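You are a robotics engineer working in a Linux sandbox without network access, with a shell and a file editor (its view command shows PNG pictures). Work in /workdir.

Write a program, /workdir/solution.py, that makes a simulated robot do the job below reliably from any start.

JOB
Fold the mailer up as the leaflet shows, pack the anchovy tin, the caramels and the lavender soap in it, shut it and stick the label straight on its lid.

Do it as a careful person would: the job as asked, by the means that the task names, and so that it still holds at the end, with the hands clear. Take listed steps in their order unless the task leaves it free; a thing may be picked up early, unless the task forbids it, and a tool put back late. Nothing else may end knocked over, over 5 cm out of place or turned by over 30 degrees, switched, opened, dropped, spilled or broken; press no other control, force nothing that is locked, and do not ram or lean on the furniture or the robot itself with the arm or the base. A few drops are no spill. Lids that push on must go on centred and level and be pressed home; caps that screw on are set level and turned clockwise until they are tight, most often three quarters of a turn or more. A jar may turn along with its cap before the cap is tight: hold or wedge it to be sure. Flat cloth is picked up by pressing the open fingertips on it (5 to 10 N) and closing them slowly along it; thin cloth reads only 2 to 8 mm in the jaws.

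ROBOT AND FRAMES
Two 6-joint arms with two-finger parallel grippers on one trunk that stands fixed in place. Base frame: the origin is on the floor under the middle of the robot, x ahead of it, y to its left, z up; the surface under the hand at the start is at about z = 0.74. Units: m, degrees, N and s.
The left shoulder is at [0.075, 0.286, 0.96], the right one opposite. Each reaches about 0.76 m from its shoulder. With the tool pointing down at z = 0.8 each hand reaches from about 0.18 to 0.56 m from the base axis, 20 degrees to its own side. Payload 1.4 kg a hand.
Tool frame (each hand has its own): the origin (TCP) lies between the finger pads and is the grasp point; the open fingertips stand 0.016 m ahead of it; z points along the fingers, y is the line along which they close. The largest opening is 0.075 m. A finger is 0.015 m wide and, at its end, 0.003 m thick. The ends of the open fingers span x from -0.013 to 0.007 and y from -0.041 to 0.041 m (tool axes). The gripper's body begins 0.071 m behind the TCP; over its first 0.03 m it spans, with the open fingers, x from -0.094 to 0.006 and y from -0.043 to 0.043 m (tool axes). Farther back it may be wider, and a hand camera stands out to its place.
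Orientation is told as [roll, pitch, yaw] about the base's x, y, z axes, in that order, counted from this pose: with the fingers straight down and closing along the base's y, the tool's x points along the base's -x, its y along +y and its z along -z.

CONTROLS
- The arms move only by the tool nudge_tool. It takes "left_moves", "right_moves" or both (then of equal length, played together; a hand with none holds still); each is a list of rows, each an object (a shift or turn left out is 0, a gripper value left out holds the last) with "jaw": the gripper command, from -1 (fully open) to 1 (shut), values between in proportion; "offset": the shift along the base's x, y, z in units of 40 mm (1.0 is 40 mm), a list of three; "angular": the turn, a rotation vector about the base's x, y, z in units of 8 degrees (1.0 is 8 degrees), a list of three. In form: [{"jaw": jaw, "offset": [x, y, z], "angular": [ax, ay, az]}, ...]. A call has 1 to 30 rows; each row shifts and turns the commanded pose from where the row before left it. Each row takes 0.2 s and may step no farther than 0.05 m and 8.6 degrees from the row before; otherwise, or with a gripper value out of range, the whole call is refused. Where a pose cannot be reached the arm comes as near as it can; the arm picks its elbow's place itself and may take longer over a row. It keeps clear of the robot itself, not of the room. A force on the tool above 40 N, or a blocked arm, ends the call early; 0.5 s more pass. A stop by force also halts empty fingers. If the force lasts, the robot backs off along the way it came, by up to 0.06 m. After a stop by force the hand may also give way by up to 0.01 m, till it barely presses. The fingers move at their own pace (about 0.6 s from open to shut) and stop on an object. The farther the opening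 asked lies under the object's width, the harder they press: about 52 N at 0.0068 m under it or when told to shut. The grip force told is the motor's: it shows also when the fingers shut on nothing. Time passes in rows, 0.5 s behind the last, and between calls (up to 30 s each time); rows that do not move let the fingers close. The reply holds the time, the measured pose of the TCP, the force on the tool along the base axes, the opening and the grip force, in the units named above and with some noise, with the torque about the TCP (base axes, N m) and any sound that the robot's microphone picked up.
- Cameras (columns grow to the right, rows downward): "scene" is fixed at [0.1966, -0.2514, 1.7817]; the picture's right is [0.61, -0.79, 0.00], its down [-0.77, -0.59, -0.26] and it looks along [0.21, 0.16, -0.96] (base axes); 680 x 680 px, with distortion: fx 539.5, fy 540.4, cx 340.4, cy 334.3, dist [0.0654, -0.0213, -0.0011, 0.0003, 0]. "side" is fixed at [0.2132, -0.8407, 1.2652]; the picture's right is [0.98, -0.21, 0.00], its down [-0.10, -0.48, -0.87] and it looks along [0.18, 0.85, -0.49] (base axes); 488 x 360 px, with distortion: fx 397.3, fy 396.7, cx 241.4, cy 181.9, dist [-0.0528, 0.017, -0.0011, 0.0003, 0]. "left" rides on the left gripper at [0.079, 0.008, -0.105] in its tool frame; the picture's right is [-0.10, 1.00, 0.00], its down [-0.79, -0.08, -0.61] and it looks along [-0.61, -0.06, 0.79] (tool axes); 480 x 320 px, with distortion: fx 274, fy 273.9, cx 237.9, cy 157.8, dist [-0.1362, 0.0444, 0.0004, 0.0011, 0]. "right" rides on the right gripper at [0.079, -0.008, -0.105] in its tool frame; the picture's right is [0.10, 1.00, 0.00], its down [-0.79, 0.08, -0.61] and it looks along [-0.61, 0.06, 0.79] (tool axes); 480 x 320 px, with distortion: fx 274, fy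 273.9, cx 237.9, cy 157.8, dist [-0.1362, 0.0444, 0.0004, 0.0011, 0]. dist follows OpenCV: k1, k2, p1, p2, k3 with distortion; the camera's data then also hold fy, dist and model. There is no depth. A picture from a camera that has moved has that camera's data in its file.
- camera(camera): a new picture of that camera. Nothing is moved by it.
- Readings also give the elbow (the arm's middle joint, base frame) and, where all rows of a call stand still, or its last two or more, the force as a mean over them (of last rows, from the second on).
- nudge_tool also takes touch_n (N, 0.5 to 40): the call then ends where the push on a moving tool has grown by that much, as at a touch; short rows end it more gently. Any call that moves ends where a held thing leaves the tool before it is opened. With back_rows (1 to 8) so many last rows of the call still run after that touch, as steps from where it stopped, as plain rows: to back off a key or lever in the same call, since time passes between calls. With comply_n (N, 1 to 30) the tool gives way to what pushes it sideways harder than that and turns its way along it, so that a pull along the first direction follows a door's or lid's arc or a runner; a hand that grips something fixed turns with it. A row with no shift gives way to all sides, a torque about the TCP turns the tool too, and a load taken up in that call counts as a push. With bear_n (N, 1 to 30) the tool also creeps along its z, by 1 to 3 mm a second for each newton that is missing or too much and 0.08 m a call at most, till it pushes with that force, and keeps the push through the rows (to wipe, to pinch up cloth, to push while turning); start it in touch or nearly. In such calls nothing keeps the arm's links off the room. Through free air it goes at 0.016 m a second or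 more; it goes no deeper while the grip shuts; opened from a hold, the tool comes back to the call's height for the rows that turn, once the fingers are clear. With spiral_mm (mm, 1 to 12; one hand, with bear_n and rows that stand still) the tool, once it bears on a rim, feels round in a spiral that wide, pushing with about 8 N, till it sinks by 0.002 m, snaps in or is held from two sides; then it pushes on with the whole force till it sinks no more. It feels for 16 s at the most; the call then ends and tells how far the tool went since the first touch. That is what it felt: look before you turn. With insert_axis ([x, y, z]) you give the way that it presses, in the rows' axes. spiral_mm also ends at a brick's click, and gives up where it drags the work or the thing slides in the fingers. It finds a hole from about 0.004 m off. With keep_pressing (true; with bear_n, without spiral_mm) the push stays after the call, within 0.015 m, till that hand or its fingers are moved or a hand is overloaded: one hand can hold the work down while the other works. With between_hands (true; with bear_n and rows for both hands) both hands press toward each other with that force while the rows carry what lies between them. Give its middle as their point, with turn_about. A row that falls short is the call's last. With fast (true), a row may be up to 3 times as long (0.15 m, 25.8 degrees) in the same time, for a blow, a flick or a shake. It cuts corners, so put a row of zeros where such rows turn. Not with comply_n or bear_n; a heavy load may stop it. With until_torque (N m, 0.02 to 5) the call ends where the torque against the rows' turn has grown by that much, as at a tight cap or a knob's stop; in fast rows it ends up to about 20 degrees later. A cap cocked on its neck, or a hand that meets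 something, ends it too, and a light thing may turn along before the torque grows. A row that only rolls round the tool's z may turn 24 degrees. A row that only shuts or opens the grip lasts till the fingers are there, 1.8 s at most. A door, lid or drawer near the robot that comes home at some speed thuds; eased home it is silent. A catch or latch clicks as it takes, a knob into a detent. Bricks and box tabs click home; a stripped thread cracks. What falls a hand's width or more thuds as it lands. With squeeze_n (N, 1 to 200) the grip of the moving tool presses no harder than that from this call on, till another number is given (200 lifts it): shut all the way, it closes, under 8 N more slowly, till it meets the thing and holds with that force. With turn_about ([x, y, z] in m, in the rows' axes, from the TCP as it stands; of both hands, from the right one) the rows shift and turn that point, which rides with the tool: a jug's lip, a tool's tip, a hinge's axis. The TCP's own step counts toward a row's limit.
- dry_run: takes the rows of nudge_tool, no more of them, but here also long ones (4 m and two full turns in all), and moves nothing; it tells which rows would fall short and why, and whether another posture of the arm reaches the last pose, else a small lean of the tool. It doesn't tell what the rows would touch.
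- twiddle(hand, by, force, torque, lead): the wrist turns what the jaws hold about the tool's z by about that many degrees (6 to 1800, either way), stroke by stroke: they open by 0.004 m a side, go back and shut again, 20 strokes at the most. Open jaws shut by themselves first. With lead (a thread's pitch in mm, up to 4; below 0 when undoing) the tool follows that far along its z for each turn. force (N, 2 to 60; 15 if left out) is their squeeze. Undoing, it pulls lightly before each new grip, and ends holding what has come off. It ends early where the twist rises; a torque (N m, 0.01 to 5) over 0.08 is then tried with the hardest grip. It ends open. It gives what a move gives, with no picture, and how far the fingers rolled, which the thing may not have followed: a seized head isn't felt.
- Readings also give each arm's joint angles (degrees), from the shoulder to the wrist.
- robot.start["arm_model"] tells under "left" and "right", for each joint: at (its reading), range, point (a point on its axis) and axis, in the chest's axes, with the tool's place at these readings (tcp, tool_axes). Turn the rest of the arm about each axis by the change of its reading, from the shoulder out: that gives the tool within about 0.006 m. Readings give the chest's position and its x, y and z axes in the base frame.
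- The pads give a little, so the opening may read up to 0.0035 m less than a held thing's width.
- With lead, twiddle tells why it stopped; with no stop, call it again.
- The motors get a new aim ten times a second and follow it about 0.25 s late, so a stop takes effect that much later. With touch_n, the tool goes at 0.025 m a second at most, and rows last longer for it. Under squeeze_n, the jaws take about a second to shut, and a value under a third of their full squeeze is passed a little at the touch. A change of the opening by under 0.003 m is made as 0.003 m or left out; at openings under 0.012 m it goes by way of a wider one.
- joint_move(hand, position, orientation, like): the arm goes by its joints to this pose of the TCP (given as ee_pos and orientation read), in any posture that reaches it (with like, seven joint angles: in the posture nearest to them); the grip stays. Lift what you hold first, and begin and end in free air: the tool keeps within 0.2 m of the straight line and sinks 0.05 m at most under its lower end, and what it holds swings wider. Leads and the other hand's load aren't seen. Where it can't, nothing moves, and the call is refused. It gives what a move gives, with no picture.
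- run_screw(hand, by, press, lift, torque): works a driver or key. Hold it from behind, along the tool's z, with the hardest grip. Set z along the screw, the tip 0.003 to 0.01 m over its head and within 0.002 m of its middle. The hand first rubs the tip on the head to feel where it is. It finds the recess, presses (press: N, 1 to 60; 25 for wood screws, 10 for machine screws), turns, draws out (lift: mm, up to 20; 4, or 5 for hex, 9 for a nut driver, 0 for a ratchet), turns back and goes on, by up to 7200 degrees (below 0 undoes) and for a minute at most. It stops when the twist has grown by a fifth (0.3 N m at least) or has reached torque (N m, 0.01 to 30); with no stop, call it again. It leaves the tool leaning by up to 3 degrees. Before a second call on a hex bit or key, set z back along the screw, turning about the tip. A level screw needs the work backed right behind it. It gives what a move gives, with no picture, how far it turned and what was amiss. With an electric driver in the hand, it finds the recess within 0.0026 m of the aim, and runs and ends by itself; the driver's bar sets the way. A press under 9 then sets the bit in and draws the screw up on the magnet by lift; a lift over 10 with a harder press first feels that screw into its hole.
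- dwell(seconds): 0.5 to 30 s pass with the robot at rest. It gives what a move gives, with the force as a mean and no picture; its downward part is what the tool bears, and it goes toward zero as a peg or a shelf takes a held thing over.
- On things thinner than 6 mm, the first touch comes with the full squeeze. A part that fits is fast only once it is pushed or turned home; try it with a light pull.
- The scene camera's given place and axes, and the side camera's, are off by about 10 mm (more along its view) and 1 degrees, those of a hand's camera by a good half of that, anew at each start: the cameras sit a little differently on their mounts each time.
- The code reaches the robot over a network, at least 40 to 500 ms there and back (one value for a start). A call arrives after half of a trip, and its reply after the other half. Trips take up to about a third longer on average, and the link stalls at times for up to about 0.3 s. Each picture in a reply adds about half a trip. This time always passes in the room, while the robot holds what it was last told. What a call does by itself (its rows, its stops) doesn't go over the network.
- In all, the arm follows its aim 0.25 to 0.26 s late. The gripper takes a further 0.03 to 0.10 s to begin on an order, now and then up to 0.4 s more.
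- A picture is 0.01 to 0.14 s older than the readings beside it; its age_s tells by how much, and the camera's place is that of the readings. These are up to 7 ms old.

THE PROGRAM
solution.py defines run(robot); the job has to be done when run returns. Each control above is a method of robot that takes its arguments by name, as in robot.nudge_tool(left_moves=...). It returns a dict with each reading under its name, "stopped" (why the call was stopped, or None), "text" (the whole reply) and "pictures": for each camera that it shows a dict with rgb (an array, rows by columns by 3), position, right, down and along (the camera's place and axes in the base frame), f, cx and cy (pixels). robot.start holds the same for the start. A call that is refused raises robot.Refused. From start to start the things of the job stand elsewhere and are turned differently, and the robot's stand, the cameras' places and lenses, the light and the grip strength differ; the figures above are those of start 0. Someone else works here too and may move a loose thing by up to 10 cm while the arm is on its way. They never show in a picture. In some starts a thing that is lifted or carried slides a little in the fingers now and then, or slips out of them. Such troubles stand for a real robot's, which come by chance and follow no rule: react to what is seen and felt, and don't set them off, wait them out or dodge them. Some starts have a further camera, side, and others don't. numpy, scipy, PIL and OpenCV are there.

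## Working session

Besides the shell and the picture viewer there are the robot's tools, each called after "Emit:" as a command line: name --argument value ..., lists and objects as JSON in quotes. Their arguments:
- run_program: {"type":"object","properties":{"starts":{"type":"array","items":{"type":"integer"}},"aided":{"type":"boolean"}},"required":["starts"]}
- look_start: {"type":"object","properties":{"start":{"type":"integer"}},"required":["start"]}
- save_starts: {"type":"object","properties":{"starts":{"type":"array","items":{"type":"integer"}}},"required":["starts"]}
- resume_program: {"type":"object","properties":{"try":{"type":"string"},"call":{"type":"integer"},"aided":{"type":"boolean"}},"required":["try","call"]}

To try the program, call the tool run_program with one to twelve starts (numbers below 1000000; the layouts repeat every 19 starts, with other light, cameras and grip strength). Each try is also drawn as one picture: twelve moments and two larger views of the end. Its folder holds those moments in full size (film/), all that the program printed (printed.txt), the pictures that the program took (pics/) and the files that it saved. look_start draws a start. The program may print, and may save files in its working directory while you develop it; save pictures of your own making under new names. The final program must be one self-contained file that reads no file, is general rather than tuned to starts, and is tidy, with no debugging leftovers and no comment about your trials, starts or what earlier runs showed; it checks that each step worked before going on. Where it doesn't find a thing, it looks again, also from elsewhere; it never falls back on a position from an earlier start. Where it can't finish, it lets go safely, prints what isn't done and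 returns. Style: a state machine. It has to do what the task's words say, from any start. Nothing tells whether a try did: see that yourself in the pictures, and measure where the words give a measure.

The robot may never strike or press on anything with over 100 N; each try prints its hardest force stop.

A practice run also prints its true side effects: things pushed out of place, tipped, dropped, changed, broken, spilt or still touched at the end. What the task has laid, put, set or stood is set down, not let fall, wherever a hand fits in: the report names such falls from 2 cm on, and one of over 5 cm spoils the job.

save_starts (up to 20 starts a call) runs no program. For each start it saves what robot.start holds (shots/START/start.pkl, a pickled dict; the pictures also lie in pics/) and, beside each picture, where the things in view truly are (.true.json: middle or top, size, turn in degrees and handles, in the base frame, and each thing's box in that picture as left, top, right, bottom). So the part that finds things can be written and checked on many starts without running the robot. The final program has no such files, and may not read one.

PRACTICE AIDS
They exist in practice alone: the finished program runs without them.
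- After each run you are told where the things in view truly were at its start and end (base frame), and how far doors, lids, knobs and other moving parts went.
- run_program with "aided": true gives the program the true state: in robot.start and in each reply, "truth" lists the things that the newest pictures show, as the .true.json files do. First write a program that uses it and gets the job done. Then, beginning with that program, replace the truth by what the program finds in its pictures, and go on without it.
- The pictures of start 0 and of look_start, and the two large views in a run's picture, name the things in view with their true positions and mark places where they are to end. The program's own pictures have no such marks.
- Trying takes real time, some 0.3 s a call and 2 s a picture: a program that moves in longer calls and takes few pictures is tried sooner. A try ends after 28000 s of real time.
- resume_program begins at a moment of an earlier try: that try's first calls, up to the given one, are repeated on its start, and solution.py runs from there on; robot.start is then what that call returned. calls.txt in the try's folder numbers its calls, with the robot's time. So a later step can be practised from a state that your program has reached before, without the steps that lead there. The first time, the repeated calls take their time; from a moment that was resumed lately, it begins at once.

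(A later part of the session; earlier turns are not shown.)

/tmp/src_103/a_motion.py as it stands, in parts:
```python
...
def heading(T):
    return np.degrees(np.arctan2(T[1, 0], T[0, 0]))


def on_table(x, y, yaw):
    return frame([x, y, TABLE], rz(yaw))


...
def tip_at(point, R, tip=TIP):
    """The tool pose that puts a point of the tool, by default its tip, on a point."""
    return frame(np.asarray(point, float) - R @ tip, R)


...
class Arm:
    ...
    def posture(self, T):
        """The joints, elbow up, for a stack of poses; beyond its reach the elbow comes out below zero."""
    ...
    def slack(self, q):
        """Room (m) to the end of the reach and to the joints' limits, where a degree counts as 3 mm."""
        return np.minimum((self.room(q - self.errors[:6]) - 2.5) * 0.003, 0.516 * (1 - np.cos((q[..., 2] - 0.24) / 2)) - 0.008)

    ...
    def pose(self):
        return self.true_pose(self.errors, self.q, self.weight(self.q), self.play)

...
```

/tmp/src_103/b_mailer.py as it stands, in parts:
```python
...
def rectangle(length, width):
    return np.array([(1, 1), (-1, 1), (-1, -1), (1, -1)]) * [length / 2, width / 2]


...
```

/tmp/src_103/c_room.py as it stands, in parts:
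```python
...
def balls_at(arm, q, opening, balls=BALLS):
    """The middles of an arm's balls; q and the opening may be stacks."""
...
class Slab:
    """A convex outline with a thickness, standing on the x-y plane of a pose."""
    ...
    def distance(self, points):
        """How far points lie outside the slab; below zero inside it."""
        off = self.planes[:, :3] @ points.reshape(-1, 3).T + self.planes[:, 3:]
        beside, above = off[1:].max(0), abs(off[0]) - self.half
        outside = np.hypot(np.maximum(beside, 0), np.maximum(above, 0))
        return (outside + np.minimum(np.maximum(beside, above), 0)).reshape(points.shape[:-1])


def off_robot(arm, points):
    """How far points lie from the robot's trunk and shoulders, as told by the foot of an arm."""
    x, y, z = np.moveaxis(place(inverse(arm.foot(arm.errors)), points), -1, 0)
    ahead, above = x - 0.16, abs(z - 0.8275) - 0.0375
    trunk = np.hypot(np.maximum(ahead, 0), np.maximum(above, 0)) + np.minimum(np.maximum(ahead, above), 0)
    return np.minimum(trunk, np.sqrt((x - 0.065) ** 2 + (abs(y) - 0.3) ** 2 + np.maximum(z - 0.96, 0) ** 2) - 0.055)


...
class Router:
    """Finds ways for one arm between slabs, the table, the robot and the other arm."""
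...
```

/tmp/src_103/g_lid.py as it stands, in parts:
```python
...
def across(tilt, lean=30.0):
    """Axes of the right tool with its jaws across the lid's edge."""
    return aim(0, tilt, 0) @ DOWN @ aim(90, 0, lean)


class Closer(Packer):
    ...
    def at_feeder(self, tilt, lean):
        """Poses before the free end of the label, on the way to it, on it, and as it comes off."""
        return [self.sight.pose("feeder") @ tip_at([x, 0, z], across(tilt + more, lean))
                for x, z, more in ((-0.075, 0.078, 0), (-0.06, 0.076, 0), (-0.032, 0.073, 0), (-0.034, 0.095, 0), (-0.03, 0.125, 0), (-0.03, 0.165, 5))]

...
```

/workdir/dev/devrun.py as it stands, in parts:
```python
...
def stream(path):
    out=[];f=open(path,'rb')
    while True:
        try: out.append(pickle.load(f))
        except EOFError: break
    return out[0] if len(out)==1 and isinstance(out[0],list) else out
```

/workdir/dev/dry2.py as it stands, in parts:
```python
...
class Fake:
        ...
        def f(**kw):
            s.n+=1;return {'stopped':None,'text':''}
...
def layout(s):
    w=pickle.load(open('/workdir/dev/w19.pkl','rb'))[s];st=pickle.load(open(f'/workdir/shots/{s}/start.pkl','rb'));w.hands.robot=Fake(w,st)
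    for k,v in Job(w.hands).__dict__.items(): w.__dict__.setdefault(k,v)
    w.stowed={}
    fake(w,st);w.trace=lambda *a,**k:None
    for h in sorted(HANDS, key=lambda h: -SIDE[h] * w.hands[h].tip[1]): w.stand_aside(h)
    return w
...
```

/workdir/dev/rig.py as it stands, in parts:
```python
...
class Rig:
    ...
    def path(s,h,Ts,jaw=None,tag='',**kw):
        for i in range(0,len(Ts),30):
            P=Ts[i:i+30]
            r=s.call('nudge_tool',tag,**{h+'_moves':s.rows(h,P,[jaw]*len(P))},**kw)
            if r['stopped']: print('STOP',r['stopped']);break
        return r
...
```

```bash
cd /workdir; cat dev/lg.py; python - <<'E'
import sys;sys.path.insert(0,'dev')
from devrun import *
L=stream('runs/103_start42/log.pkl')
for e in L:
    if 1416<=e['n']<=1436 and 'right_ee_pos' in e['r']:
        r=e['r'];t={t['name']:t for t in r.get('truth',[])}
        print(e['n'],e['name'],len(e['kw'].get('right_moves',[])),np.array(r['right_ee_pos'])*1e3,r['right_orientation'],r['right_ft_force'],r['right_opening'],[(n,np.array(t[n]['centre'])*1e3,t[n].get('yaw')) for n in ('mailer lid','label') if n in t])
E
ls runs/103_start42/pics | tail -40
```

```text
import pickle,sys,glob,numpy as np
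sys.path.insert(0,'/workdir/dev')
from rig2 import *
def LOG(run): return stream(glob.glob(f'/workdir/runs/{run}*')[0]+'/log.pkl')
def tr(l,names): 
    T={NAMES[t['name']]:t['now'] for t in l['r'].get('truth',[]) if t['name'] in NAMES}
    return ' '.join(f"{AB[c]}={T[c]:.0f}" for c in T if AB[c] in names)
if __name__=='__main__':
    L=LOG(sys.argv[1]);a,b=map(int,sys.argv[2:4]);h=sys.argv[4];names=sys.argv[5].split(',')
    for l in L:
        r=l['r']
        if a<=l['n']<=b and l['name']!='camera':
            m=[t for t in r.get('truth',[]) if t['name']=='mailer']
            print(l['n'],l['name'][:5],np.array(r[h+'_ee_pos'])*1e3,'op %.1f g%.0f'%(r[h+'_opening']*1e3,r[h+'_grip_force']),'F',np.array(r[h+'_ft_force']).round(),tr(l,names),m and (np.array(m[0]['centre'])*1e3).round(),[x[:90] for x in r['text'].split('\n') if x.startswith(('heard','stopped')) or 'short' in x] or '')
1416 joint_move 0 [ 345.7 -243.1  918.6] [-64.9, 24.9, 58.9] [0.8, 1.9, -3.1] 0.0003 [('mailer lid', array([424., -72., 802.]), None), ('label', array([ 386., -262.,  883.]), -82.0)]
1417 nudge_tool 11 [395.7 -68.3 890.8] [-63.8, 26.0, 58.8] [-0.7, -4.7, 1.7] 0.0003 [('mailer lid', array([424., -72., 802.]), None), ('label', array([437., -91., 856.]), -83.0)]
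1421 nudge_tool 4 [396.7 -66.2 875.3] [-63.8, 25.3, 58.7] [0.0, -0.6, 2.8] 0.0003 [('mailer lid', array([424., -72., 802.]), None), ('label', array([439., -88., 841.]), -83.0)]
1422 nudge_tool 2 [397.3 -70.4 872.1] [-63.4, 25.9, 58.4] [1.2, 0.8, 1.8] 0.0003 [('mailer lid', array([424., -72., 802.]), None), ('label', array([438., -91., 838.]), -83.0)]
1423 nudge_tool 2 [396.1 -72.1 872.9] [-63.5, 26.4, 58.0] [-1.8, -4.3, 1.9] 0.0003 [('mailer lid', array([424., -72., 802.]), None), ('label', array([436., -93., 838.]), -84.0)]
1424 nudge_tool 2 [397.4 -71.5 873.2] [-63.6, 25.6, 57.9] [-1.0, 0.2, -1.9] 0.0003 [('mailer lid', array([424., -72., 802.]), None), ('label', array([437., -92., 837.]), -84.0)]
1425 nudge_tool 9 [385.4 -67.6 848. ] [-63.4, 24.7, 58.4] [2.1, 0.6, 5.2] 0.0003 [('mailer lid', array([424., -72., 802.]), None), ('label', array([434., -91., 826.]), -84.0)]
1426 nudge_tool 9 [382.5 -64.3 841.5] [-64.6, 22.3, 58.0] [-2.6, -3.5, 12.1] 0.0003 [('mailer lid', array([424., -72., 802.]), None), ('label', array([433., -88., 823.]), -84.0)]
1427 nudge_tool 6 [389.2 -66.6 852.2] [-66.5, 23.0, 57.7] [-2.2, -0.8, 3.4] 0.0138 [('mailer lid', array([424., -72., 802.]), None), ('label', array([434., -87., 824.]), -83.0)]
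1428 nudge_tool 11 [379.9 -64.9 847.2] [-66.4, 20.2, 57.2] [5.5, 5.0, 2.5] 0.0138 [('mailer lid', array([423., -71., 802.]), None), ('label', array([428., -88., 822.]), -83.0)]
1429 nudge_tool 10 [354.  -66.6 848.4] [-66.0, 21.3, 58.1] [4.7, 5.8, 1.7] 0.0138 [('mailer lid', array([408., -67., 802.]), None), ('label', array([402., -89., 822.]), -83.0)]
1430 nudge_tool 8 [356.3 -76.1 886.4] [-38.6, 15.4, 85.5] [0.7, 6.1, -0.4] 0.0143 [('mailer lid', array([406., -68., 802.]), None), ('label', array([387., -85., 844.]), -73.0)]
1435 joint_move 0 [356.7 -75.3 885.6] [-38.4, 15.3, 85.9] [0.8, 7.5, -0.6] 0.0143 [('mailer lid', array([406., -68., 802.]), None), ('label', array([388., -85., 843.]), -73.0)]
1436 nudge_tool 16 [451.8 -69.1 858.5] [0.2, -16.0, 18.1] [0.6, 0.8, 2.4] 0.0224 [('mailer lid', array([406., -68., 802.]), None), ('label', array([477., -99., 840.]), -127.0)]
894_scene.json
894_scene.png
895_left.json
895_left.png
896_right.json
896_right.png
908_scene.json
908_scene.png
909_left.json
909_left.png
910_right.json
910_right.png
916_scene.json
916_scene.png
917_right.json
917_right.png
950_scene.json
950_scene.png
951_side.json
951_side.png
952_left.json
952_left.png
953_right.json
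953_right.png
956_scene.json
956_scene.png
957_left.json
957_left.png
958_right.json
958_right.png
964_scene.json
964_scene.png
965_left.json
965_left.png
978_scene.json
978_scene.png
979_side.json
979_side.png
980_left.json
980_left.png
```

```bash
cd /workdir; cat src/h_plan.py; ls runs/103_start42/ctx*; cat dev/dry2.py
```

```text
# ---------------------------------------------------------------- making room

COARSE = BALLS[(RADII >= 0.025) | (BALLS[:, 0] == 3) & (BALLS[:, 3] > 0.005) | (BALLS[:, 3] == -0.086) & (abs(BALLS[:, 2]) > 0.02)
               | (BALLS[:, 1] == -0.1)]
PIVOT = np.array([0.04, 0.0, 0.0])  # the middle of the blank
HOME = on_table(0, 0, 0)
AMPLE, LEAST = 0.022, 0.006


def thinned(points, step=0.012):
    return np.unique(np.round(points / step), axis=0) * step


def apart(poses, pose):
    """How far poses on the table are from one; a turn counts by how far it takes a point 0.15 m out."""
    return np.hypot(length(poses[..., :3, 3] - pose[:3, 3]), 0.15 * length(poses[..., :3, 0] - pose[:3, 0]))


class Puppet:
    """An arm in a rehearsal: it is always where it is told to be."""

    goal, contact, opening, force, push = HOME, TIP, 0.0, np.zeros(3), np.zeros(3)
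    pose = property(lambda self: self.goal)
    tip = property(lambda self: place(self.goal, TIP))


class Rehearsal(Hands):
    """Stands in for the hands, and notes where they and the card would go."""

    def __init__(self, worker):
        self.worker, self.arms = worker, {h: Puppet() for h in HANDS}
        self.stops, self.pairs, self.card, self.aside = {}, [], np.zeros((0, 3)), []

    def call(self, *_, **__):
        pass

    settle = call

    def grip(self, hand, jaw, **_):
        self[hand].opening = 0.075 * (1 - np.mean(jaw)) / 2

    def follow(self, paths, jaws=None, rest=0, pushes=None, **_):
        for hand, path in paths.items():
            arm, jaw, push = self[hand], (jaws or {}).get(hand), (pushes or {}).get(hand)
            if jaw is not None:
                self.grip(hand, jaw)
            stops = zip(path, np.broadcast_to(0.0 if push is None else push, (len(path), 3)))
            for arm.goal, push in list(stops)[::-5][::-1]:
                self.stops.setdefault(hand, []).append((arm.goal, place(arm.goal, arm.contact), push, arm.opening))
        if len(self.stops) == 2:
            self.pairs.append([len(self.stops[h]) - 1 for h in HANDS])
        self.card, self.heard = thinned(np.vstack([self.card, place(HOME, self.worker.outline())])), "click"


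class Understudy(Closer):
    """Goes through a step without moving or looking, with the mailer at the origin."""

    box, peeling = HOME, []

    def __init__(self, worker):
        self.hands, self.sight = Rehearsal(self), SimpleNamespace(root=worker.sight.root)
        self.angles, self.square, self.locked = dict(worker.angles), set(worker.square), set(worker.locked)
        self.folds, self.loads, self.peeling = {}, {}, worker.peeling

    def check(self, *_):
        pass

    expect = take_views = check

    def approach(self, hand, local, height, jaw=None):
        self.follow({hand: [local]}, {hand: jaw})

    reach = approach

    def pack(self, name):
        for height in (0.0, 0.1):
            self.approach(GOODS[name]["hand"], self.bed(name) @ shifted(GRASP, height * UP), height, jaws_at(0.05))

    def huddle(self):
        self.pack([*GOODS][-1])

    def stick_label(self, tilt, lean):
        self.hands.aside = self.peeling
        self.lay_label(lean)
        self.dab_label()


class Planner(Closer):
    """Finds a place at which the arms have room for the next steps, and slides the mailer there."""

    def rehearsals(self, steps):
        """For each step in turn, a rehearsal of each of its ways."""
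        worker = self
        for step in steps:
            doubles = [Understudy(worker) for _ in step.ways]
            for worker, way in zip(doubles, step.ways):
                getattr(worker, step.moves)(*way)
            yield [double.hands for double in doubles]

    def card_room(self, points):
        """How far the card keeps from the robot and from the things that are to stay where they are."""
        return np.min([off_robot(self.hands["right"], points)] + [slab.distance(points) for slab in self.solids(*GOODS)], 0).min(-1)

    def margins(self, rehearsal, stations):
        """The least room that a rehearsed step has with the mailer at each station."""
        if len(stations) > 150:
            return np.concatenate([self.margins(rehearsal, part) for part in np.array_split(stations, len(stations) // 100 + 1)])
        shifts, radii, ordered = stations @ inverse(HOME), COARSE[:, 4], {}
        rooms = [self.card_room(place(shifts, rehearsal.card))]
        rooms += [stations[:, :3, 3] @ normal - offset - 0.03 for normal, offset in self.edges]
        for hand, stops in rehearsal.stops.items():
            arm, (poses, points, pushes, openings) = self.hands[hand], map(np.array, zip(*stops))
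            q, points, pushes = arm.posture(shifts[:, None] @ poses), place(shifts, points), pushes @ np.swapaxes(shifts[:, :3, :3], 1, 2)
            _, origins, axes = arm.chain(q)
            led = q - arm.errors[:6] + (np.cross(axes, points[..., None, :] - origins) * pushes[..., None, :]).sum(-1) / STIFFNESS
            balls, ordered[hand] = balls_at(arm, q, openings, COARSE), balls_at(arm, led, openings, COARSE)
            rooms += [np.minimum(arm.slack(q) + 0.004, (arm.room(led) + 4) * 0.003).min(1),
                      (np.minimum(off_robot(arm, ordered[hand]) + 0.004, off_robot(arm, balls) - 0.008) - radii).min((1, 2))]
            rooms += [(slab.distance(balls) - radii).min((1, 2)) for slab in self.solids(*GOODS)]
            rooms += [np.where(pushes[..., 2] < -0.9, points @ normal - offset + 0.01, 1).min(1) for normal, offset in self.edges]
        for pose in rehearsal.aside:
            balls = balls_at(self.hands["right"], self.hands["right"].posture(pose), 0.03, COARSE)
            rooms += [between(place(shifts, rehearsal.card), np.zeros(len(rehearsal.card)), balls, radii) - 0.012]
        if rehearsal.pairs:
            near, (left, right) = COARSE[:, 0] < 2, (ordered[h][:, list(stops)] for h, stops in zip(HANDS, zip(*rehearsal.pairs)))
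            rooms += [between(one[:, :, near], radii[near], other, radii).min(1) + 0.002 for one, other in ((left, right), (right, left))]
        return np.min(rooms, 0)

    def best_station(self, steps):
        """Where to do the next steps, and which of them: a lack of room is weighed against sliding the mailer once more."""
        def lacks(stations, count):
            rooms = np.array([np.max([self.margins(way, stations) for way in ways], 0) for ways in rehearsals[:count]])
            return (np.maximum(AMPLE - rooms, 0) / 0.014) ** 2 + 0.5 * apart(stations, on_table(0.38, 0, 0))

        rehearsals = list(self.rehearsals(steps))
        places = [(x, y, yaw) for x in np.arange(0.3, 0.49, 0.02) for y in np.arange(-0.09, 0.25, 0.03) for yaw in range(-24, 49, 8)]
        stations = np.array([self.box] + [on_table(*p) for p in places])
        ahead, stays = np.zeros(len(stations)), 0
        for lack in lacks(stations, len(steps))[::-1]:
            stays = 1 + stays * (ahead <= ahead.min() + 1)
            ahead = lack + np.minimum(ahead, ahead.min() + 1)
        far = apart(stations, self.box)
        best = (ahead + 2 * far + (far > 1e-4)).argmin()
        near = stations[:1] if best == 0 else np.array([on_table(*np.add(places[best - 1], (x, y, yaw))) for x in np.linspace(-0.01, 0.01, 5)
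                                                        for y in np.linspace(-0.02, 0.02, 5) for yaw in (-4, 0, 4)])
        self.trace(f"station for {stays[best]} steps")
        return near[lacks(near, stays[best]).sum(0).argmin()], steps[:stays[best]]

    def way_to(self, station):
        """Poses of the mailer, close together, that lead to a station: by way of a place where it has room to turn."""
        first, last = (np.r_[place(T, PIVOT)[:2], heading(T)] for T in (self.box, station))
        outline, ways = thinned(self.outline()), []
        for swing in {wrap(last[2] - first[2]), (last[2] - first[2]) % 360, (last[2] - first[2]) % -360}:
            end = np.r_[last[:2], first[2] + swing]
            ways += [[first, end]] + [[first, np.r_[spot, first[2]], np.r_[spot, end[2]], end]
                                      for spot in [first[:2], last[:2], *plane(0.3, 0.5, -0.08, 0.21, 0, 0.04).reshape(-1, 3)[:, :2]]]

        def poses(way):
            stops = [stop for a, b in zip(way, way[1:])
                     for stop in np.linspace(a, b, int(np.ceil(length((b - a) * [1, 1, 0.0035]) / 0.02)) + 1)[1:]]
            return np.array([on_table(*stop) @ frame(-PIVOT) for stop in [first] + stops])

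        def worth(path):
            room = np.min([self.card_room(place(path, outline))] + [place(path, PIVOT) @ n - offset - 0.06 for n, offset in self.edges], 0)
            return np.minimum(room - min(room[0] - 0.002, room[-1] - 0.002, AMPLE), 0).sum() - 0.0005 * len(path)

        return max(map(poses, ways), key=worth)

    def room_after(self, hand, shift, poses):
        """The room that a hand has at these poses after a shift that both hands make."""
        router = Router(self.hands, hand, self.solids(*GOODS), 0.0)
        router.other = place(shift, router.other)
        return router.room(shift @ poses)

    def spots(self, hand, to):
        """Local poses of spots, the best first, on which fingertips can press to slide the mailer to a pose."""
        s = SIDE[hand]
        if self.stowed:
            return [frame([-0.005, 0.0 if self.loads else s * 0.06, LID_TOP])] * ("lid" in self.square)
        if max(self.angles["front"], self.angles["back"]) > 25:
            return [frame([-0.005, s * (0.14 if self.angles[hand + " outer"] < 15 else 0.035), CARD])]
        middle, swing = place(self.box, [0.03, 0, CARD]), wrap(heading(to) - heading(self.box))
        nearer = [0.38, 0.0, middle[2]] - (middle + place(to, [0.03, 0, CARD])) / 2
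        between = inverse(self.box) @ frame(middle + nearer * min(1, 0.045 / length(nearer)), rz(-swing / 2))
        blank = [Slab(np.eye(4), outline, CARD) for *_, outline in PANELS.values()]

        def firm(spot):
            off_card = np.min([slab.distance(spot + np.c_[rectangle(0.02, 0.02), [0] * 4]) for slab in blank], 0).max()
            return off_card < 0.002 and all(place(T, spot) @ normal > offset + 0.02 for normal, offset in self.edges for T in (self.box, to))

        *far, near = place(between, np.outer([0.145, 0.125, 0.105, 0.08], s * LEFT))
        return [frame(spot, between[:3, :3]) for spot in (*filter(firm, far), near)]

    def handhold(self, hand, to):
        """The local pose in which a hand presses on the mailer to slide it to a pose, and the point of the tool that presses."""
        holds = [(self.on_side(hand, -0.005, twist, lean), FLANK, 0.008) for lean in (43, 32, 22) for twist in (14, 28, 0, 42, -14)
                 if hand in self.locked and "lid" not in self.square]
        holds += [(spot @ tip_at([0, 0, 0], sided(hand, yaw, ahead, leftward)), TIP, 0.003 if holds else 0.015) for spot in self.spots(hand, to)
                  for leftward in (-25, -38, -15) for ahead in (10, 25, -5) for yaw in (0, 30, -30, -60, 60, -90)]
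        poses, points, enough = zip(*holds)
        rooms = [self.router(hand, SHUT).room(self.box @ frame(height * UP) @ poses) for height in (0.012, 0.04)]
        rooms += [self.room_after(hand, to @ inverse(self.box), self.box @ poses)]
        best = np.min([*rooms, enough], 0).argmax()
        self.trace(f"hold {hand[0]} {best} of {len(holds)} {poses[best][:3, 3] * 1e3} room {np.array(rooms)[:, best] * 1e3}")
        return poses[best], points[best]

    def slide(self, path):
        """Press on the mailer with the empty hands and take it along some poses.

        Fingertips slip on it, so go on till it is seen to be at the last, as far as the arms have room.
        """
        hands, holds, start, end = [h for h in HANDS if h not in self.loads], {}, self.box, path[-1]
        for hand in sorted(hands, key=lambda h: -SIDE[h] * self.hands[h].tip[1]):
            pose, self.hands[hand].contact = holds[hand] = self.handhold(hand, end)
            self.travel(hand, start @ shifted(pose, 0.015 * UP), 0.05 + pose[2, 3], SHUT)
        self.look(cameras=["scene", *HANDS])
        if apart(start, self.box) > 0.012:
            raise Moved("the mailer has moved")
        self.follow({h: line(shifted(pose, 0.015 * UP), pose, 0.005) for h, (pose, _) in holds.items()}, pushes=dict.fromkeys(hands, -4 * UP), rest=2)
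        missing = np.inf
        for stroke in range(4):
            shifts = np.array([moved(A, gap(B, A) * k) for A, B in zip([self.box, *path], path) for k in (0.33, 0.67, 1)]) @ inverse(self.box)
            rooms = np.array([min(self.room_after(h, shift, self.hands[h].goal[None])[0] for h in hands) for shift in shifts])
            shifts = shifts[np.logical_and.accumulate(rooms > (0.002 if stroke else min(rooms[0] - 0.004, 0.002)))]
            if len(shifts) < 2:
                break
            self.take_along(hands, shifts)
            self.sight.suppose("mailer", moved(self.box, gap(shifts[-1] @ self.box, self.box) * 0.8))
            seen = self.look(0.012, cameras=[c for c in self.sight.cameras if c not in hands])
            if not seen or not 0.0035 < apart(self.box, end) < missing - 0.001:
                break
            path, missing = [moved(self.box, gap(end, self.box) / 2), end], apart(self.box, end)
        self.lift_off(hands)
        self.expect(self.look(0.006), "the mailer can't be seen")

    def low_points(self, rehearsal, station):
        """Where the card and the hands come near the table in a rehearsed step."""
        shift, points = station @ inverse(HOME), [place(station @ inverse(HOME), rehearsal.card)]
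        for hand, stops in rehearsal.stops.items():
            poses, _, _, openings = map(np.array, zip(*stops))
            balls = balls_at(self.hands[hand], self.hands[hand].posture(shift @ poses), openings)
            points += [(balls + RADII[:, None] * way).reshape(-1, 3) for way in np.vstack([np.eye(3), -np.eye(3)])]
        points = np.vstack(points)
        return thinned(points[points[:, 2] < TABLE + 0.03], 0.008)

    def clear(self, now, later):
        """Move the goods that lie at some points, to where they won't be in the way later either."""
        for name in GOODS:
            if name in self.sight.heights and not self.inside(name) and self.solid(name).distance(now).min() < 0.012:
                self.trace(f"clearing {name}")
                self.clear_away(name, np.vstack([now, later()]))
                self.park(GOODS[name]["hand"])

    def put_back(self, hand):
        """Set what a hand still holds down where it came from."""
        if self.hands.carrying:
            self.put(self.carried, self.origin, 0.095)
            self.park(hand)
        else:
            self.travel(hand, self.at_feeder(*self.pinch)[3], 0.16)
            self.release(hand, 0.03)

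    def arrange(self, steps, enough):
        """Make room for the first of the steps, unless it has enough. Gives the way to do it that has the most."""
        def busy():
            return np.vstack([self.low_points(max(ways, key=lambda way: min(AMPLE, self.margins(way, station[None])[0])), station)
                              for ways in self.rehearsals(covered) if ways[0].pairs])

        def rooms():
            return np.minimum([self.margins(way, self.box[None])[0] for way in ways], AMPLE)

        ways, station, covered = next(self.rehearsals(steps)), self.box, steps
        self.trace(f"rooms {rooms() * 1e3}")
        if rooms().max() < enough:
            station, covered = self.best_station(steps)
        if apart(station, self.box) > 0.001:
            if self.hands.carrying:
                self.put_back(GOODS[self.carried]["hand"])
            path = self.way_to(station)
            self.trace(f"to {station[:2, 3] * 1e3} {heading(station):.0f} in {len(path)}")
            self.clear(place(path, thinned(self.outline())).reshape(-1, 3), busy)
            for _ in range(len(path) // 2 + 2):
                path = path[apart(path[:-1], self.box).argmin():]
                self.slide(np.array_split(path[1:], (len(path) + 4) // 6)[0])
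                if apart(station, self.box) < (0.012 if rooms().max() > LEAST + 0.004 else 0.004):
                    break
            for hand in HANDS:
                self.park(hand)
            self.trace(f"rooms {rooms() * 1e3}")
        best = rooms().argmax()
        if ways[best].pairs:
            self.clear(self.low_points(ways[best], self.box), busy)
        return steps[0].ways[best]
runs/103_start42/ctx_1021.pkl
runs/103_start42/ctx_1058.pkl
runs/103_start42/ctx_1097.pkl
runs/103_start42/ctx_1149.pkl
runs/103_start42/ctx_1177.pkl
runs/103_start42/ctx_1222.pkl
runs/103_start42/ctx_1291.pkl
runs/103_start42/ctx_1325.pkl
runs/103_start42/ctx_1399.pkl
runs/103_start42/ctx_1471.pkl
runs/103_start42/ctx_339.pkl
runs/103_start42/ctx_377.pkl
runs/103_start42/ctx_484.pkl
runs/103_start42/ctx_527.pkl
runs/103_start42/ctx_571.pkl
runs/103_start42/ctx_58.pkl
runs/103_start42/ctx_615.pkl
runs/103_start42/ctx_685.pkl
runs/103_start42/ctx_730.pkl
runs/103_start42/ctx_779.pkl
runs/103_start42/ctx_79.pkl
runs/103_start42/ctx_825.pkl
runs/103_start42/ctx_863.pkl
runs/103_start42/ctx_925.pkl
runs/103_start42/ctx_975.pkl
"""Dry run: a perfect fake robot, no pictures; finds logic and routing errors."""
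from rig2 import *
class Fake:
    class Refused(Exception): pass
    def __init__(s,w,start): s.w=w;s.start=start;s.n=0;s.t=0
    def __getattr__(s,name):
        def f(**kw):
            s.n+=1;return {'stopped':None,'text':''}
        return f
def fake(w,start):
    hs=w.hands;hs.robot=Fake(w,start)
    def send(commands,jaws=None,free=False,**o):
        hs.robot.n+=1
        for h,c in commands.items():
            a=hs[h];a.q=a.goal_q.copy();a.play*=0;a.command=c[-1]
            j=(jaws or {}).get(h)
            if j is not None: a.opening=(1-np.atleast_1d(j)[-1])*0.0375
        hs.heard='click'
    hs.send=send;w.look=lambda *a,**k:True;w.check=lambda *a,**k:True;w.take_views=lambda *a,**k:None;w.locate=lambda *a,**k:True;w.holding=lambda n:True;w.find_label=lambda:LABEL_PLACE if w.dry_laid else None;w.dry_laid=False;lay=w.lay_label;w.lay_label=lambda l:(lay(l),setattr(w,'dry_laid',True));w.check_lid=lambda:0;w.fit=lambda *a:(0,0,[])
def why(r,T):
    q=r.arm.posture(T[None]);b=balls_at(r.arm,q,r.opening)[0];o={'joint':(r.arm.room(q-r.arm.errors[:6])[0]-2.5)*0.003,'robot':(off_robot(r.arm,b)-RADII).min()-0.008,'other':between(b,RADII,r.other,RADII)-0.008}
    for i,s in enumerate(r.slabs): o[f'slab{i}']=(s.distance(b)-RADII).min()
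    print('why',{k:round(v*1e3) for k,v in o.items() if v<0.03},np.degrees(q))
_route=Router.route
def route(self,goal,margin=0.02):
    try: return _route(self,goal,margin)
    except Trouble: why(self,self.arm.goal);why(self,goal);raise
Router.route=route
def layout(s):
    w=pickle.load(open('/workdir/dev/w19.pkl','rb'))[s];st=pickle.load(open(f'/workdir/shots/{s}/start.pkl','rb'));w.hands.robot=Fake(w,st)
    for k,v in Job(w.hands).__dict__.items(): w.__dict__.setdefault(k,v)
    w.stowed={}
    fake(w,st);w.trace=lambda *a,**k:None
    for h in sorted(HANDS, key=lambda h: -SIDE[h] * w.hands[h].tip[1]): w.stand_aside(h)
    return w
if __name__=='__main__':
  for s in map(int,sys.argv[1:]):
    w=layout(s);t0=time.time();state='choosing';print(f'L{s}',w.box[:2,3]*1e3,round(heading(w.box)),end=': ')
    def tr(t,*a,**k):
        k=t.split()[0]
        if k=='rooms': w.rm=max(float(x) for x in t[7:-1].split())
        if k=='==' and 'label' in t: print(w.way,end='')
        if k=='==': print(w.step.moves.split('_')[-1][0]+('%.0f'%w.rm if w.rm<15 else ''),end=' ')
        if k=='to': print('<%s>'%t[3:],end=' ')
        if k=='clearing': print('clr-'+t[9],end=' ')
        if k=='hold':
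            r=min(map(float,t.split('room [')[1][:-1].split()))
            print(t.split()[1]+t.split()[2]+('(%d)'%r if r<6 else ''),end=' ')
        if k=='drag': print('drag%s(%s)'%(t.split()[1],t.split()[-1]),end=' ')
    w.trace=tr
    try:
        while state!='finishing': state=getattr(w,state)()
    except Trouble as e: print('TROUBLE',e,[f.name for f in traceback.extract_tb(e.__traceback__)][2:-3],end=' ')
    print('%d calls %.0fs'%(w.hands.robot.n,time.time()-t0),flush=True)
```

```bash
cd /workdir/dev; cat > lab1.py <<'E'
from dry2 import *
def parts(r,P):
    q=r.arm.posture(np.array(P));b=balls_at(r.arm,q,r.opening)
    o={'j':r.arm.slack(q).min(),'r':((off_robot(r.arm,b)-RADII).min()-0.008),'t':(b[...,2]-RADII+np.where(BALLS[:,5]==0,-0.004,0.03)).min()-TABLE}
    k=min(o,key=o.get);return '%4.0f%s'%(o[k]*1e3,k)
for s in range(19):
    w=layout(s);F=w.sight.pose('feeder')
    r=Router(w.hands,'right',[],0.03)
    print('L%d feeder %.0f %.0f y%.0f'%(s,*F[:2,3]*1e3,heading(F)))
    if s in (0,4,7,18,11,12,5):
      for tilt in (50,42,35,28,20):
        print('   tilt',tilt,' '.join(parts(r,w.at_feeder(tilt,l)) for l in (15,0,-15,-23,-30,-37,-45)))
print('lid clearance of the body (mm), rows tilt, cols lean')
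arm=w.hands['right'];box=on_table(0.4,0,0)
lid=Slab(box,rectangle(0.125,0.2),LID_TOP)
for tilt in (55,45,35,25):
    row=[]
    for lean in (15,0,-15,-23,-30,-37,-45):
        T=box@LABEL_PLACE@tip_at([0.041-0.073*np.cos(np.radians(3)),0,0.073*np.sin(np.radians(3))],across(tilt,lean))
        b=balls_at(arm,arm.posture(T[None]),0.0)[0];d=lid.distance(b)-RADII;row.append('%4.0f(z%.0f)'%(d.min()*1e3,BALLS[d.argmin(),3]*1e3))
    print(tilt,*row)
E
python lab1.py
```

```text
L0 feeder 468 -357 y21
   tilt 50  -84j  -27j  -18r  -22r  -20r  -13r  -11r
   tilt 42  -79j  -30j    4r   -4r   -3r    2r   13r
   tilt 35  -73j  -29j    3j   17j   16r   18r   27r
   tilt 28  -66j  -27j    3j   16j   26j   34j   42j
   tilt 20  -57j  -24j    3j   16j   25j   33j   41j
L1 feeder 467 -124 y-30
L2 feeder 553 -220 y-23
L3 feeder 512 -382 y-13
L4 feeder 394 -262 y7
   tilt 50  -91r  -84r  -43r  -12r   19r   23r   30r
   tilt 42  -50r  -47r  -13r   14r   37r   38r   41t
   tilt 35  -15r  -13r   15r   39r   49r   52r   45t
   tilt 28   20r   21r   44r   51r   54r   59r   49t
   tilt 20   59r   59r   62r   62r   63r   65r   54t
L5 feeder 452 -412 y-4
   tilt 50   -2r  -21r  -11r    4r   21r   41r   36t
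   tilt 42   23j   11r   16r   28r   43r   56t   40t
   tilt 35   24j   44r   45r   55r   68r   62t   44t
   tilt 28   25j   58j   77r   84r   82t   67t   49t
   tilt 20   28j   59j   86j   97t   89t   73t   54t
L6 feeder 629 -139 y6
L7 feeder 441 -218 y26
   tilt 50  -10r  -40r  -35r  -22r   -6r   13r   22r
   tilt 42    3j   -7r   -9r    1r   15r   33r   41t
   tilt 35    4j   26r   21r   28r   39r   55r   45t
   tilt 28    7j   44j   53r   58r   67r   67t   49t
   tilt 20   11j   45j   75j   84r   84r   74t   54t
L8 feeder 563 -228 y-13
L9 feeder 635 -283 y25
L10 feeder 574 -72 y-14
L11 feeder 620 -203 y-29
   tilt 50   91t   76j   12j -100j -245j -429j -647j
   tilt 42   93t   54j   -6j -162j -295j -465j -661j
   tilt 35   86j   35j  -86j -221j -351j -507j -686j
   tilt 28   64j   14j -157j -285j -415j -557j -720j
   tilt 20   38j  -35j -244j -371j -495j -621j -767j
L12 feeder 661 -265 y-31
   tilt 50   91t   63j    4j -125j -269j -426j -654j
   tilt 42   89j   40j  -61j -200j -334j -477j -682j
   tilt 35   66j   19j -137j -270j -395j -534j -718j
   tilt 28   42j   -3j -219j -345j -462j -598j -764j
   tilt 20   14j -115j -318j -436j -550j -678j -826j
L13 feeder 581 -137 y1
L14 feeder 590 -282 y-5
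L15 feeder 584 -372 y3
L16 feeder 585 -244 y13
L17 feeder 490 -427 y-20
L18 feeder 403 -259 y15
   tilt 50  -69r  -88r  -66r  -43r  -18r   11r   22r
   tilt 42  -31r  -49r  -35r  -16r    7r   30r   33r
   tilt 35    3r  -14r   -4r   12r   31r   44r   43r
   tilt 28   31j   21r   28r   41r   51r   55r   49t
   tilt 20   34j   60r   57r   55r   57r   60r   54t
lid clearance of the body (mm), rows tilt, cols lean
55    3(z10)    4(z10)    3(z10)    2(z10)   -3(z-60)  -11(z-60)   27(z-86)
45    4(z10)    5(z10)    3(z10)    2(z10)    2(z10)   -7(z-60)   30(z-86)
35    5(z10)    6(z10)    4(z10)    3(z10)    2(z10)   -4(z-60)   55(z-99)
25    5(z10)    6(z10)    4(z10)    3(z10)    2(z10)   -1(z-60)   95(z-60)
```

```bash
cd /workdir; python - <<'E'
import cv2,glob,numpy as np
ims=[]
for n in ('1418_scene','1431_scene','1432_side','1433_left','1434_right','1420_right','1419_left'):
    f=glob.glob(f'runs/103_start42/pics/{n}.png')
    print(n,f)
print(sorted(glob.glob('runs/103_start42/pics/14[1-4]*.png')))
print(sorted(glob.glob('runs/103_start42/film/*')))
E
```

```text
1418_scene []
1431_scene []
1432_side []
1433_left []
1434_right []
1420_right []
1419_left []
['runs/103_start42/pics/141_scene.png', 'runs/103_start42/pics/1424_scene.png', 'runs/103_start42/pics/1425_side.png', 'runs/103_start42/pics/1426_left.png', 'runs/103_start42/pics/1427_right.png', 'runs/103_start42/pics/142_side.png', 'runs/103_start42/pics/1432_right.png', 'runs/103_start42/pics/1433_scene.png', 'runs/103_start42/pics/143_left.png', 'runs/103_start42/pics/1440_scene.png', 'runs/103_start42/pics/1441_side.png', 'runs/103_start42/pics/1442_left.png', 'runs/103_start42/pics/1443_right.png', 'runs/103_start42/pics/1446_scene.png', 'runs/103_start42/pics/1447_left.png', 'runs/103_start42/pics/1448_right.png',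 'runs/103_start42/pics/144_right.png']
['runs/103_start42/film/00_0s.png', 'runs/103_start42/film/01_800s.png', 'runs/103_start42/film/02_1458s.png', 'runs/103_start42/film/03_1639s.png', 'runs/103_start42/film/04_1714s.png', 'runs/103_start42/film/05_1764s.png', 'runs/103_start42/film/06_1841s.png', 'runs/103_start42/film/07_1980s.png', 'runs/103_start42/film/08_2013s.png', 'runs/103_start42/film/09_2092s.png', 'runs/103_start42/film/10_2195s.png', 'runs/103_start42/film/11_2201s.png']
```

```bash
cd /workdir; for s in 23 24 19 76 33 64 38 39 42 45 48 56; do echo "=== $s"; grep -E '!!|END|STOPPED' runs/103_start$s/trace.txt | cut -c1-200 | head -16; grep '==' runs/103_start$s/trace.txt | sed 's/.*== //' | awk '{$NF="";print}' | cut -c1-28 | uniq -c | awk '$1>1' | tr '\n' ';'; echo; done
```

```text
=== 23
   [213] STOPPED stopped in row 9 (right hand): the arm was blocked (hand on something outside); the commanded pose is now the measured one
  !! the anchovy tin has moved ['pack', 'pick', 'fetch', 'drag', 'near_good']
  !! the anchovy tin has moved ['pack', 'pick', 'fetch', 'drag', 'near_good']
  !! the anchovy tin has moved ['pack', 'pick', 'fetch', 'drag', 'near_good']
  !! the label isn't on the lid ['drive', 'advance', 'working', 'stick_label', 'expect']
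  !! the label isn't on the lid ['drive', 'advance', 'working', 'stick_label', 'expect']
  !! the label isn't on the lid ['drive', 'advance', 'working', 'stick_label', 'expect']
  !! the label isn't on the lid ['drive', 'advance', 'working', 'stick_label', 'expect']
  !! the label isn't on the lid ['drive', 'advance', 'working', 'stick_label', 'expect']
END arranging 1954 4557s 22:29 BW=91 FW=89 LBE=90? LFE=90? LIW=86 LLW=89 LOW=90 LWT=94 L=91 RBE=90? RFE=90? RIW=86 RLW=89 ROW=90 RWT=94 TF=88 | 403 -12 741 y16 t0
      3 stand the front wall up ('ri;      4 pack the anchovy tin ('ancho;      5 stick the label on (50, ;
=== 24
   [1193] STOPPED stopped in row 4 (right hand): the held thing left the tool; the commanded pose is now the measured one
END None 1280 2736s 21:58 BW=91 FW=89 LBE=90? LFE=90? LIW=86 LLW=94 LOW=90 LWT=94 L=91 RBE=90? RFE=90? RIW=86 RLW=92 ROW=90 RWT=93 TF=88? | 386 1 741 y-1 t0

=== 19
   [854] STOPPED stopped in row 2 (left hand): the force on the tool passed its limit at 40 N (the readings are from after the stop); the commanded pose is now the measured one
  !! stopped in row 2 (left hand): the force on the tool passed its limit at 40 N (the readings are from after the stop); the commanded pose is now the measured one ['go', 'go', 'follow', 'send', 'pla
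   [922] STOPPED stopped in row 6 (left hand): the held thing left the tool; the commanded pose is now the measured one
  !! stopped in row 6 (left hand): the held thing left the tool; the commanded pose is now the measured one ['rise', 'go', 'follow', 'send', 'play']
  !! the label isn't on the lid ['drive', 'advance', 'working', 'stick_label', 'expect']
  !! the label isn't on the lid ['drive', 'advance', 'working', 'stick_label', 'expect']
  !! the label isn't on the lid ['drive', 'advance', 'working', 'stick_label', 'expect']
  !! the label isn't on the lid ['drive', 'advance', 'working', 'stick_label', 'expect']
  !! the label isn't on the lid ['drive', 'advance', 'working', 'stick_label', 'expect']
END arranging 1898 5018s 22:36 BW=91 FW=89 LBE=90? LFE=90? LIW=86 LLW=89 LOW=90 LWT=93 L=91 RBE=90? RFE=90? RIW=87 RLW=93 ROW=90 RWT=93 TF=88 | 402 -14 741 y17 t0
      2 crease the front and back wa;      2 pack the caramels ;      5 stick the label on (40, ;
=== 76
   [1103] STOPPED stopped in row 4 (right hand): the held thing left the tool; the commanded pose is now the measured one
   [1104] STOPPED stopped in row 1 (right hand): the held thing left the tool; the commanded pose is now the measured one
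   [1132] STOPPED stopped in row 2 (right hand): the held thing left the tool; the commanded pose is now the measured one
  !! the label isn't on the lid ['drive', 'advance', 'working', 'stick_label', 'expect']
  !! the label isn't on the lid ['drive', 'advance', 'working', 'stick_label', 'expect']
  !! the mailer can't be seen ['advance', 'arranging', 'arrange', 'slide', 'expect']
  !! the mailer has moved ['advance', 'working', 'stick_label', 'dab_label', 'approach']
  !! the mailer can't be seen ['advance', 'arranging', 'arrange', 'slide', 'expect']
  !! the mailer has moved ['advance', 'working', 'stick_label', 'lay_label', 'approach']
  !! the mailer has moved ['advance', 'working', 'stick_label', 'dab_label', 'approach']
  !! the mailer can't be seen ['advance', 'arranging', 'arrange', 'slide', 'expect']
END arranging 1480 3668s 22:14 BW=91? FW=91? LBE=90? LFE=90? LIW=85 LLW=91 LOW=90 LWT=94 L=58? RBE=90? RFE=90? RIW=87 RLW=91 ROW=90 RWT=93 TF=52 | 406 -12 741 y14 t0
      5 stick the label on (40, ;
=== 33
   [1076] STOPPED stopped in row 3 (right hand): the held thing left the tool; the commanded pose is now the measured one
END None 1161 2718s 21:58 BW=91 FW=89 LBE=90? LFE=90? LIW=86 LLW=95 LOW=90 LWT=93 L=91 RBE=90? RFE=90? RIW=87 RLW=92 ROW=90 RWT=92 TF=88 | 399 -9 741 y-1 t0

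=== 64
  !! the caramels has moved ['arrange', 'clear', 'clear_away', 'drag', 'near_good']
   [740] STOPPED stopped in row 4 (left hand): the force on the tool passed its limit at 46 N (the readings are from after the stop); the commanded pose is now the measured one
  !! stopped in row 4 (left hand): the force on the tool passed its limit at 46 N (the readings are from after the stop); the commanded pose is now the measured one ['raise_side', 'follow', 'follow', 
   [847] STOPPED stopped in row 3 (right hand): the arm was blocked; the commanded pose is now the measured one
  !! stopped in row 3 (right hand): the arm was blocked; the commanded pose is now the measured one ['go', 'go', 'follow', 'send', 'play']
  !! the right strip has caught on something ['drive', 'advance', 'working', 'roll_side', 'expect']
  !! the right strip has caught on something ['drive', 'advance', 'working', 'roll_side', 'expect']
  !! the right strip has caught on something ['drive', 'advance', 'working', 'roll_side', 'expect']
  !! the right strip has caught on something ['drive', 'advance', 'working', 'roll_side', 'expect']
END arranging 1074 2786s 21:59 BW=87? FW=85 LBE=75? LFE=82 RBE=89? RFE=84 RIW=78 ROW=52 RWT=38 | 358 169 742 y6 t0
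      2 raise the right side ;      5 roll the right side in ('rig;
=== 38
   [775] STOPPED stopped in row 2 (left hand): the force on the tool passed its limit at 40 N (the readings are from after the stop); the commanded pose is now the measured one
  !! stopped in row 2 (left hand): the force on the tool passed its limit at 40 N (the readings are from after the stop); the commanded pose is now the measured one ['go', 'go', 'follow', 'send', 'pla
   [1189] STOPPED stopped in row 3 (right hand): the held thing left the tool; the commanded pose is now the measured one
END None 1305 2986s 22:03 BW=91 FW=89 LBE=90? LFE=90? LIW=86 LLW=93 LOW=90 LWT=93 L=91 RBE=90? RFE=90? RIW=86 RLW=89 ROW=90 RWT=93 TF=88 | 405 -12 741 y13 t0
      3 fold the right wing in ('rig;      2 fold the left wing in ('left;
=== 39
   [444] STOPPED stopped in row 3 (left hand): the force on the tool passed its limit at 43 N (the readings are from after the stop); the commanded pose is now the measured one
  !! stopped in row 3 (left hand): the force on the tool passed its limit at 43 N (the readings are from after the stop); the commanded pose is now the measured one ['press', 'press', 'follow', 'send'
  !! an arm fell short of its path ['arrange', 'slide', 'take_along', 'follow', 'send']
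   [1763] STOPPED stopped in row 4 (right hand): the held thing left the tool; the commanded pose is now the measured one
  !! the right hand has no room at [0.3 0.1 0.9] ['lay_label', 'approach', 'reach', 'travel', 'route']
  !! the right hand can't reach [0.3 0.1 0.9] ['lay_label', 'go', 'go', 'follow', 'plan']
END None 2241 5071s 22:37 BW=91 FW=89 LBE=90? LFE=90? LIW=86 LLW=92 LOW=90 LWT=93 L=91 RBE=90? RFE=90? RIW=87 RLW=91 ROW=90 RWT=92 TF=88 | 394 56 741 y-6 t0
      4 stand the front wall up ('ri;      3 stick the label on (50, ;
=== 42
  !! the anchovy tin has moved ['arrange', 'clear', 'clear_away', 'drag', 'near_good']
   [257] STOPPED stopped in row 9 (right hand): the arm was blocked (hand on something outside); the commanded pose is now the measured one
   [269] STOPPED stopped in row 9 (right hand): the arm was blocked (hand on something outside); the commanded pose is now the measured one
   [811] STOPPED stopped in row 4 (right hand): the force on the tool passed its limit at 40 N (the readings are from after the stop); the commanded pose is now the measured one
  !! stopped in row 4 (right hand): the force on the tool passed its limit at 40 N (the readings are from after the stop); the commanded pose is now the measured one ['go', 'go', 'follow', 'send', 'pl
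   [849] STOPPED stopped in row 12 (right hand): the force on the tool passed its limit at 40 N (the readings are from after the stop); the commanded pose is now the measured one
  !! stopped in row 12 (right hand): the force on the tool passed its limit at 40 N (the readings are from after the stop); the commanded pose is now the measured one ['travel', 'go', 'follow', 'send'
   [1383] STOPPED stopped in row 1 (right hand): the held thing left the tool; the commanded pose is now the measured one
END None 1471 3435s 22:10 BW=91 FW=89 LBE=90? LFE=90? LIW=86 LLW=89 LOW=90 LWT=94 L=91 RBE=90? RFE=90? RIW=86 RLW=90 ROW=90 RWT=93 TF=88 | 424 -72 741 y4 t0
      3 roll the right side in ('rig;
=== 45
  !! the right hand has no room at [ 0.6 -0.2  0.8] ['pack', 'pick', 'near_good', 'travel', 'route']
   [1229] STOPPED stopped in row 6 (right hand): the held thing left the tool; the commanded pose is now the measured one
  !! stopped in row 6 (right hand): the held thing left the tool; the commanded pose is now the measured one ['rise', 'go', 'follow', 'send', 'play']
END None 1620 3631s 22:13 BW=91 FW=89 LBE=90? LFE=90? LIW=86 LLW=92 LOW=90 LWT=93 L=91 RBE=90? RFE=90? RIW=87 RLW=91 ROW=90 RWT=93 TF=88 | 394 -4 741 y30 t0
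      2 stand the front wall up ('ri;      3 pack the lavender soap ('lav;
=== 48
END None 1204 2755s 21:59 BW=91 FW=89 LBE=90? LFE=90? LIW=86 LLW=93 LOW=90 LWT=93 L=91 RBE=90? RFE=90? RIW=86 RLW=92 ROW=90 RWT=93 TF=88 | 389 -51 741 y-5 t0
      2 fold the right wing in ('rig;
=== 56
  !! the anchovy tin has moved ['advance', 'working', 'pack', 'pick', 'near_good']
   [1309] STOPPED stopped in row 4 (right hand): the held thing left the tool; the commanded pose is now the measured one
END None 1395 3233s 22:07 BW=91 FW=89 LBE=90? LFE=90? LIW=86 LLW=90 LOW=90 LWT=93 L=91 RBE=90? RFE=90? RIW=86 RLW=98? ROW=90 RWT=93 TF=88 | 424 -64 741 y4 t0
      2 pack the anchovy tin ('ancho;      3 fold the right wing in ('rig;      2 fold the left wing in ('left;
```

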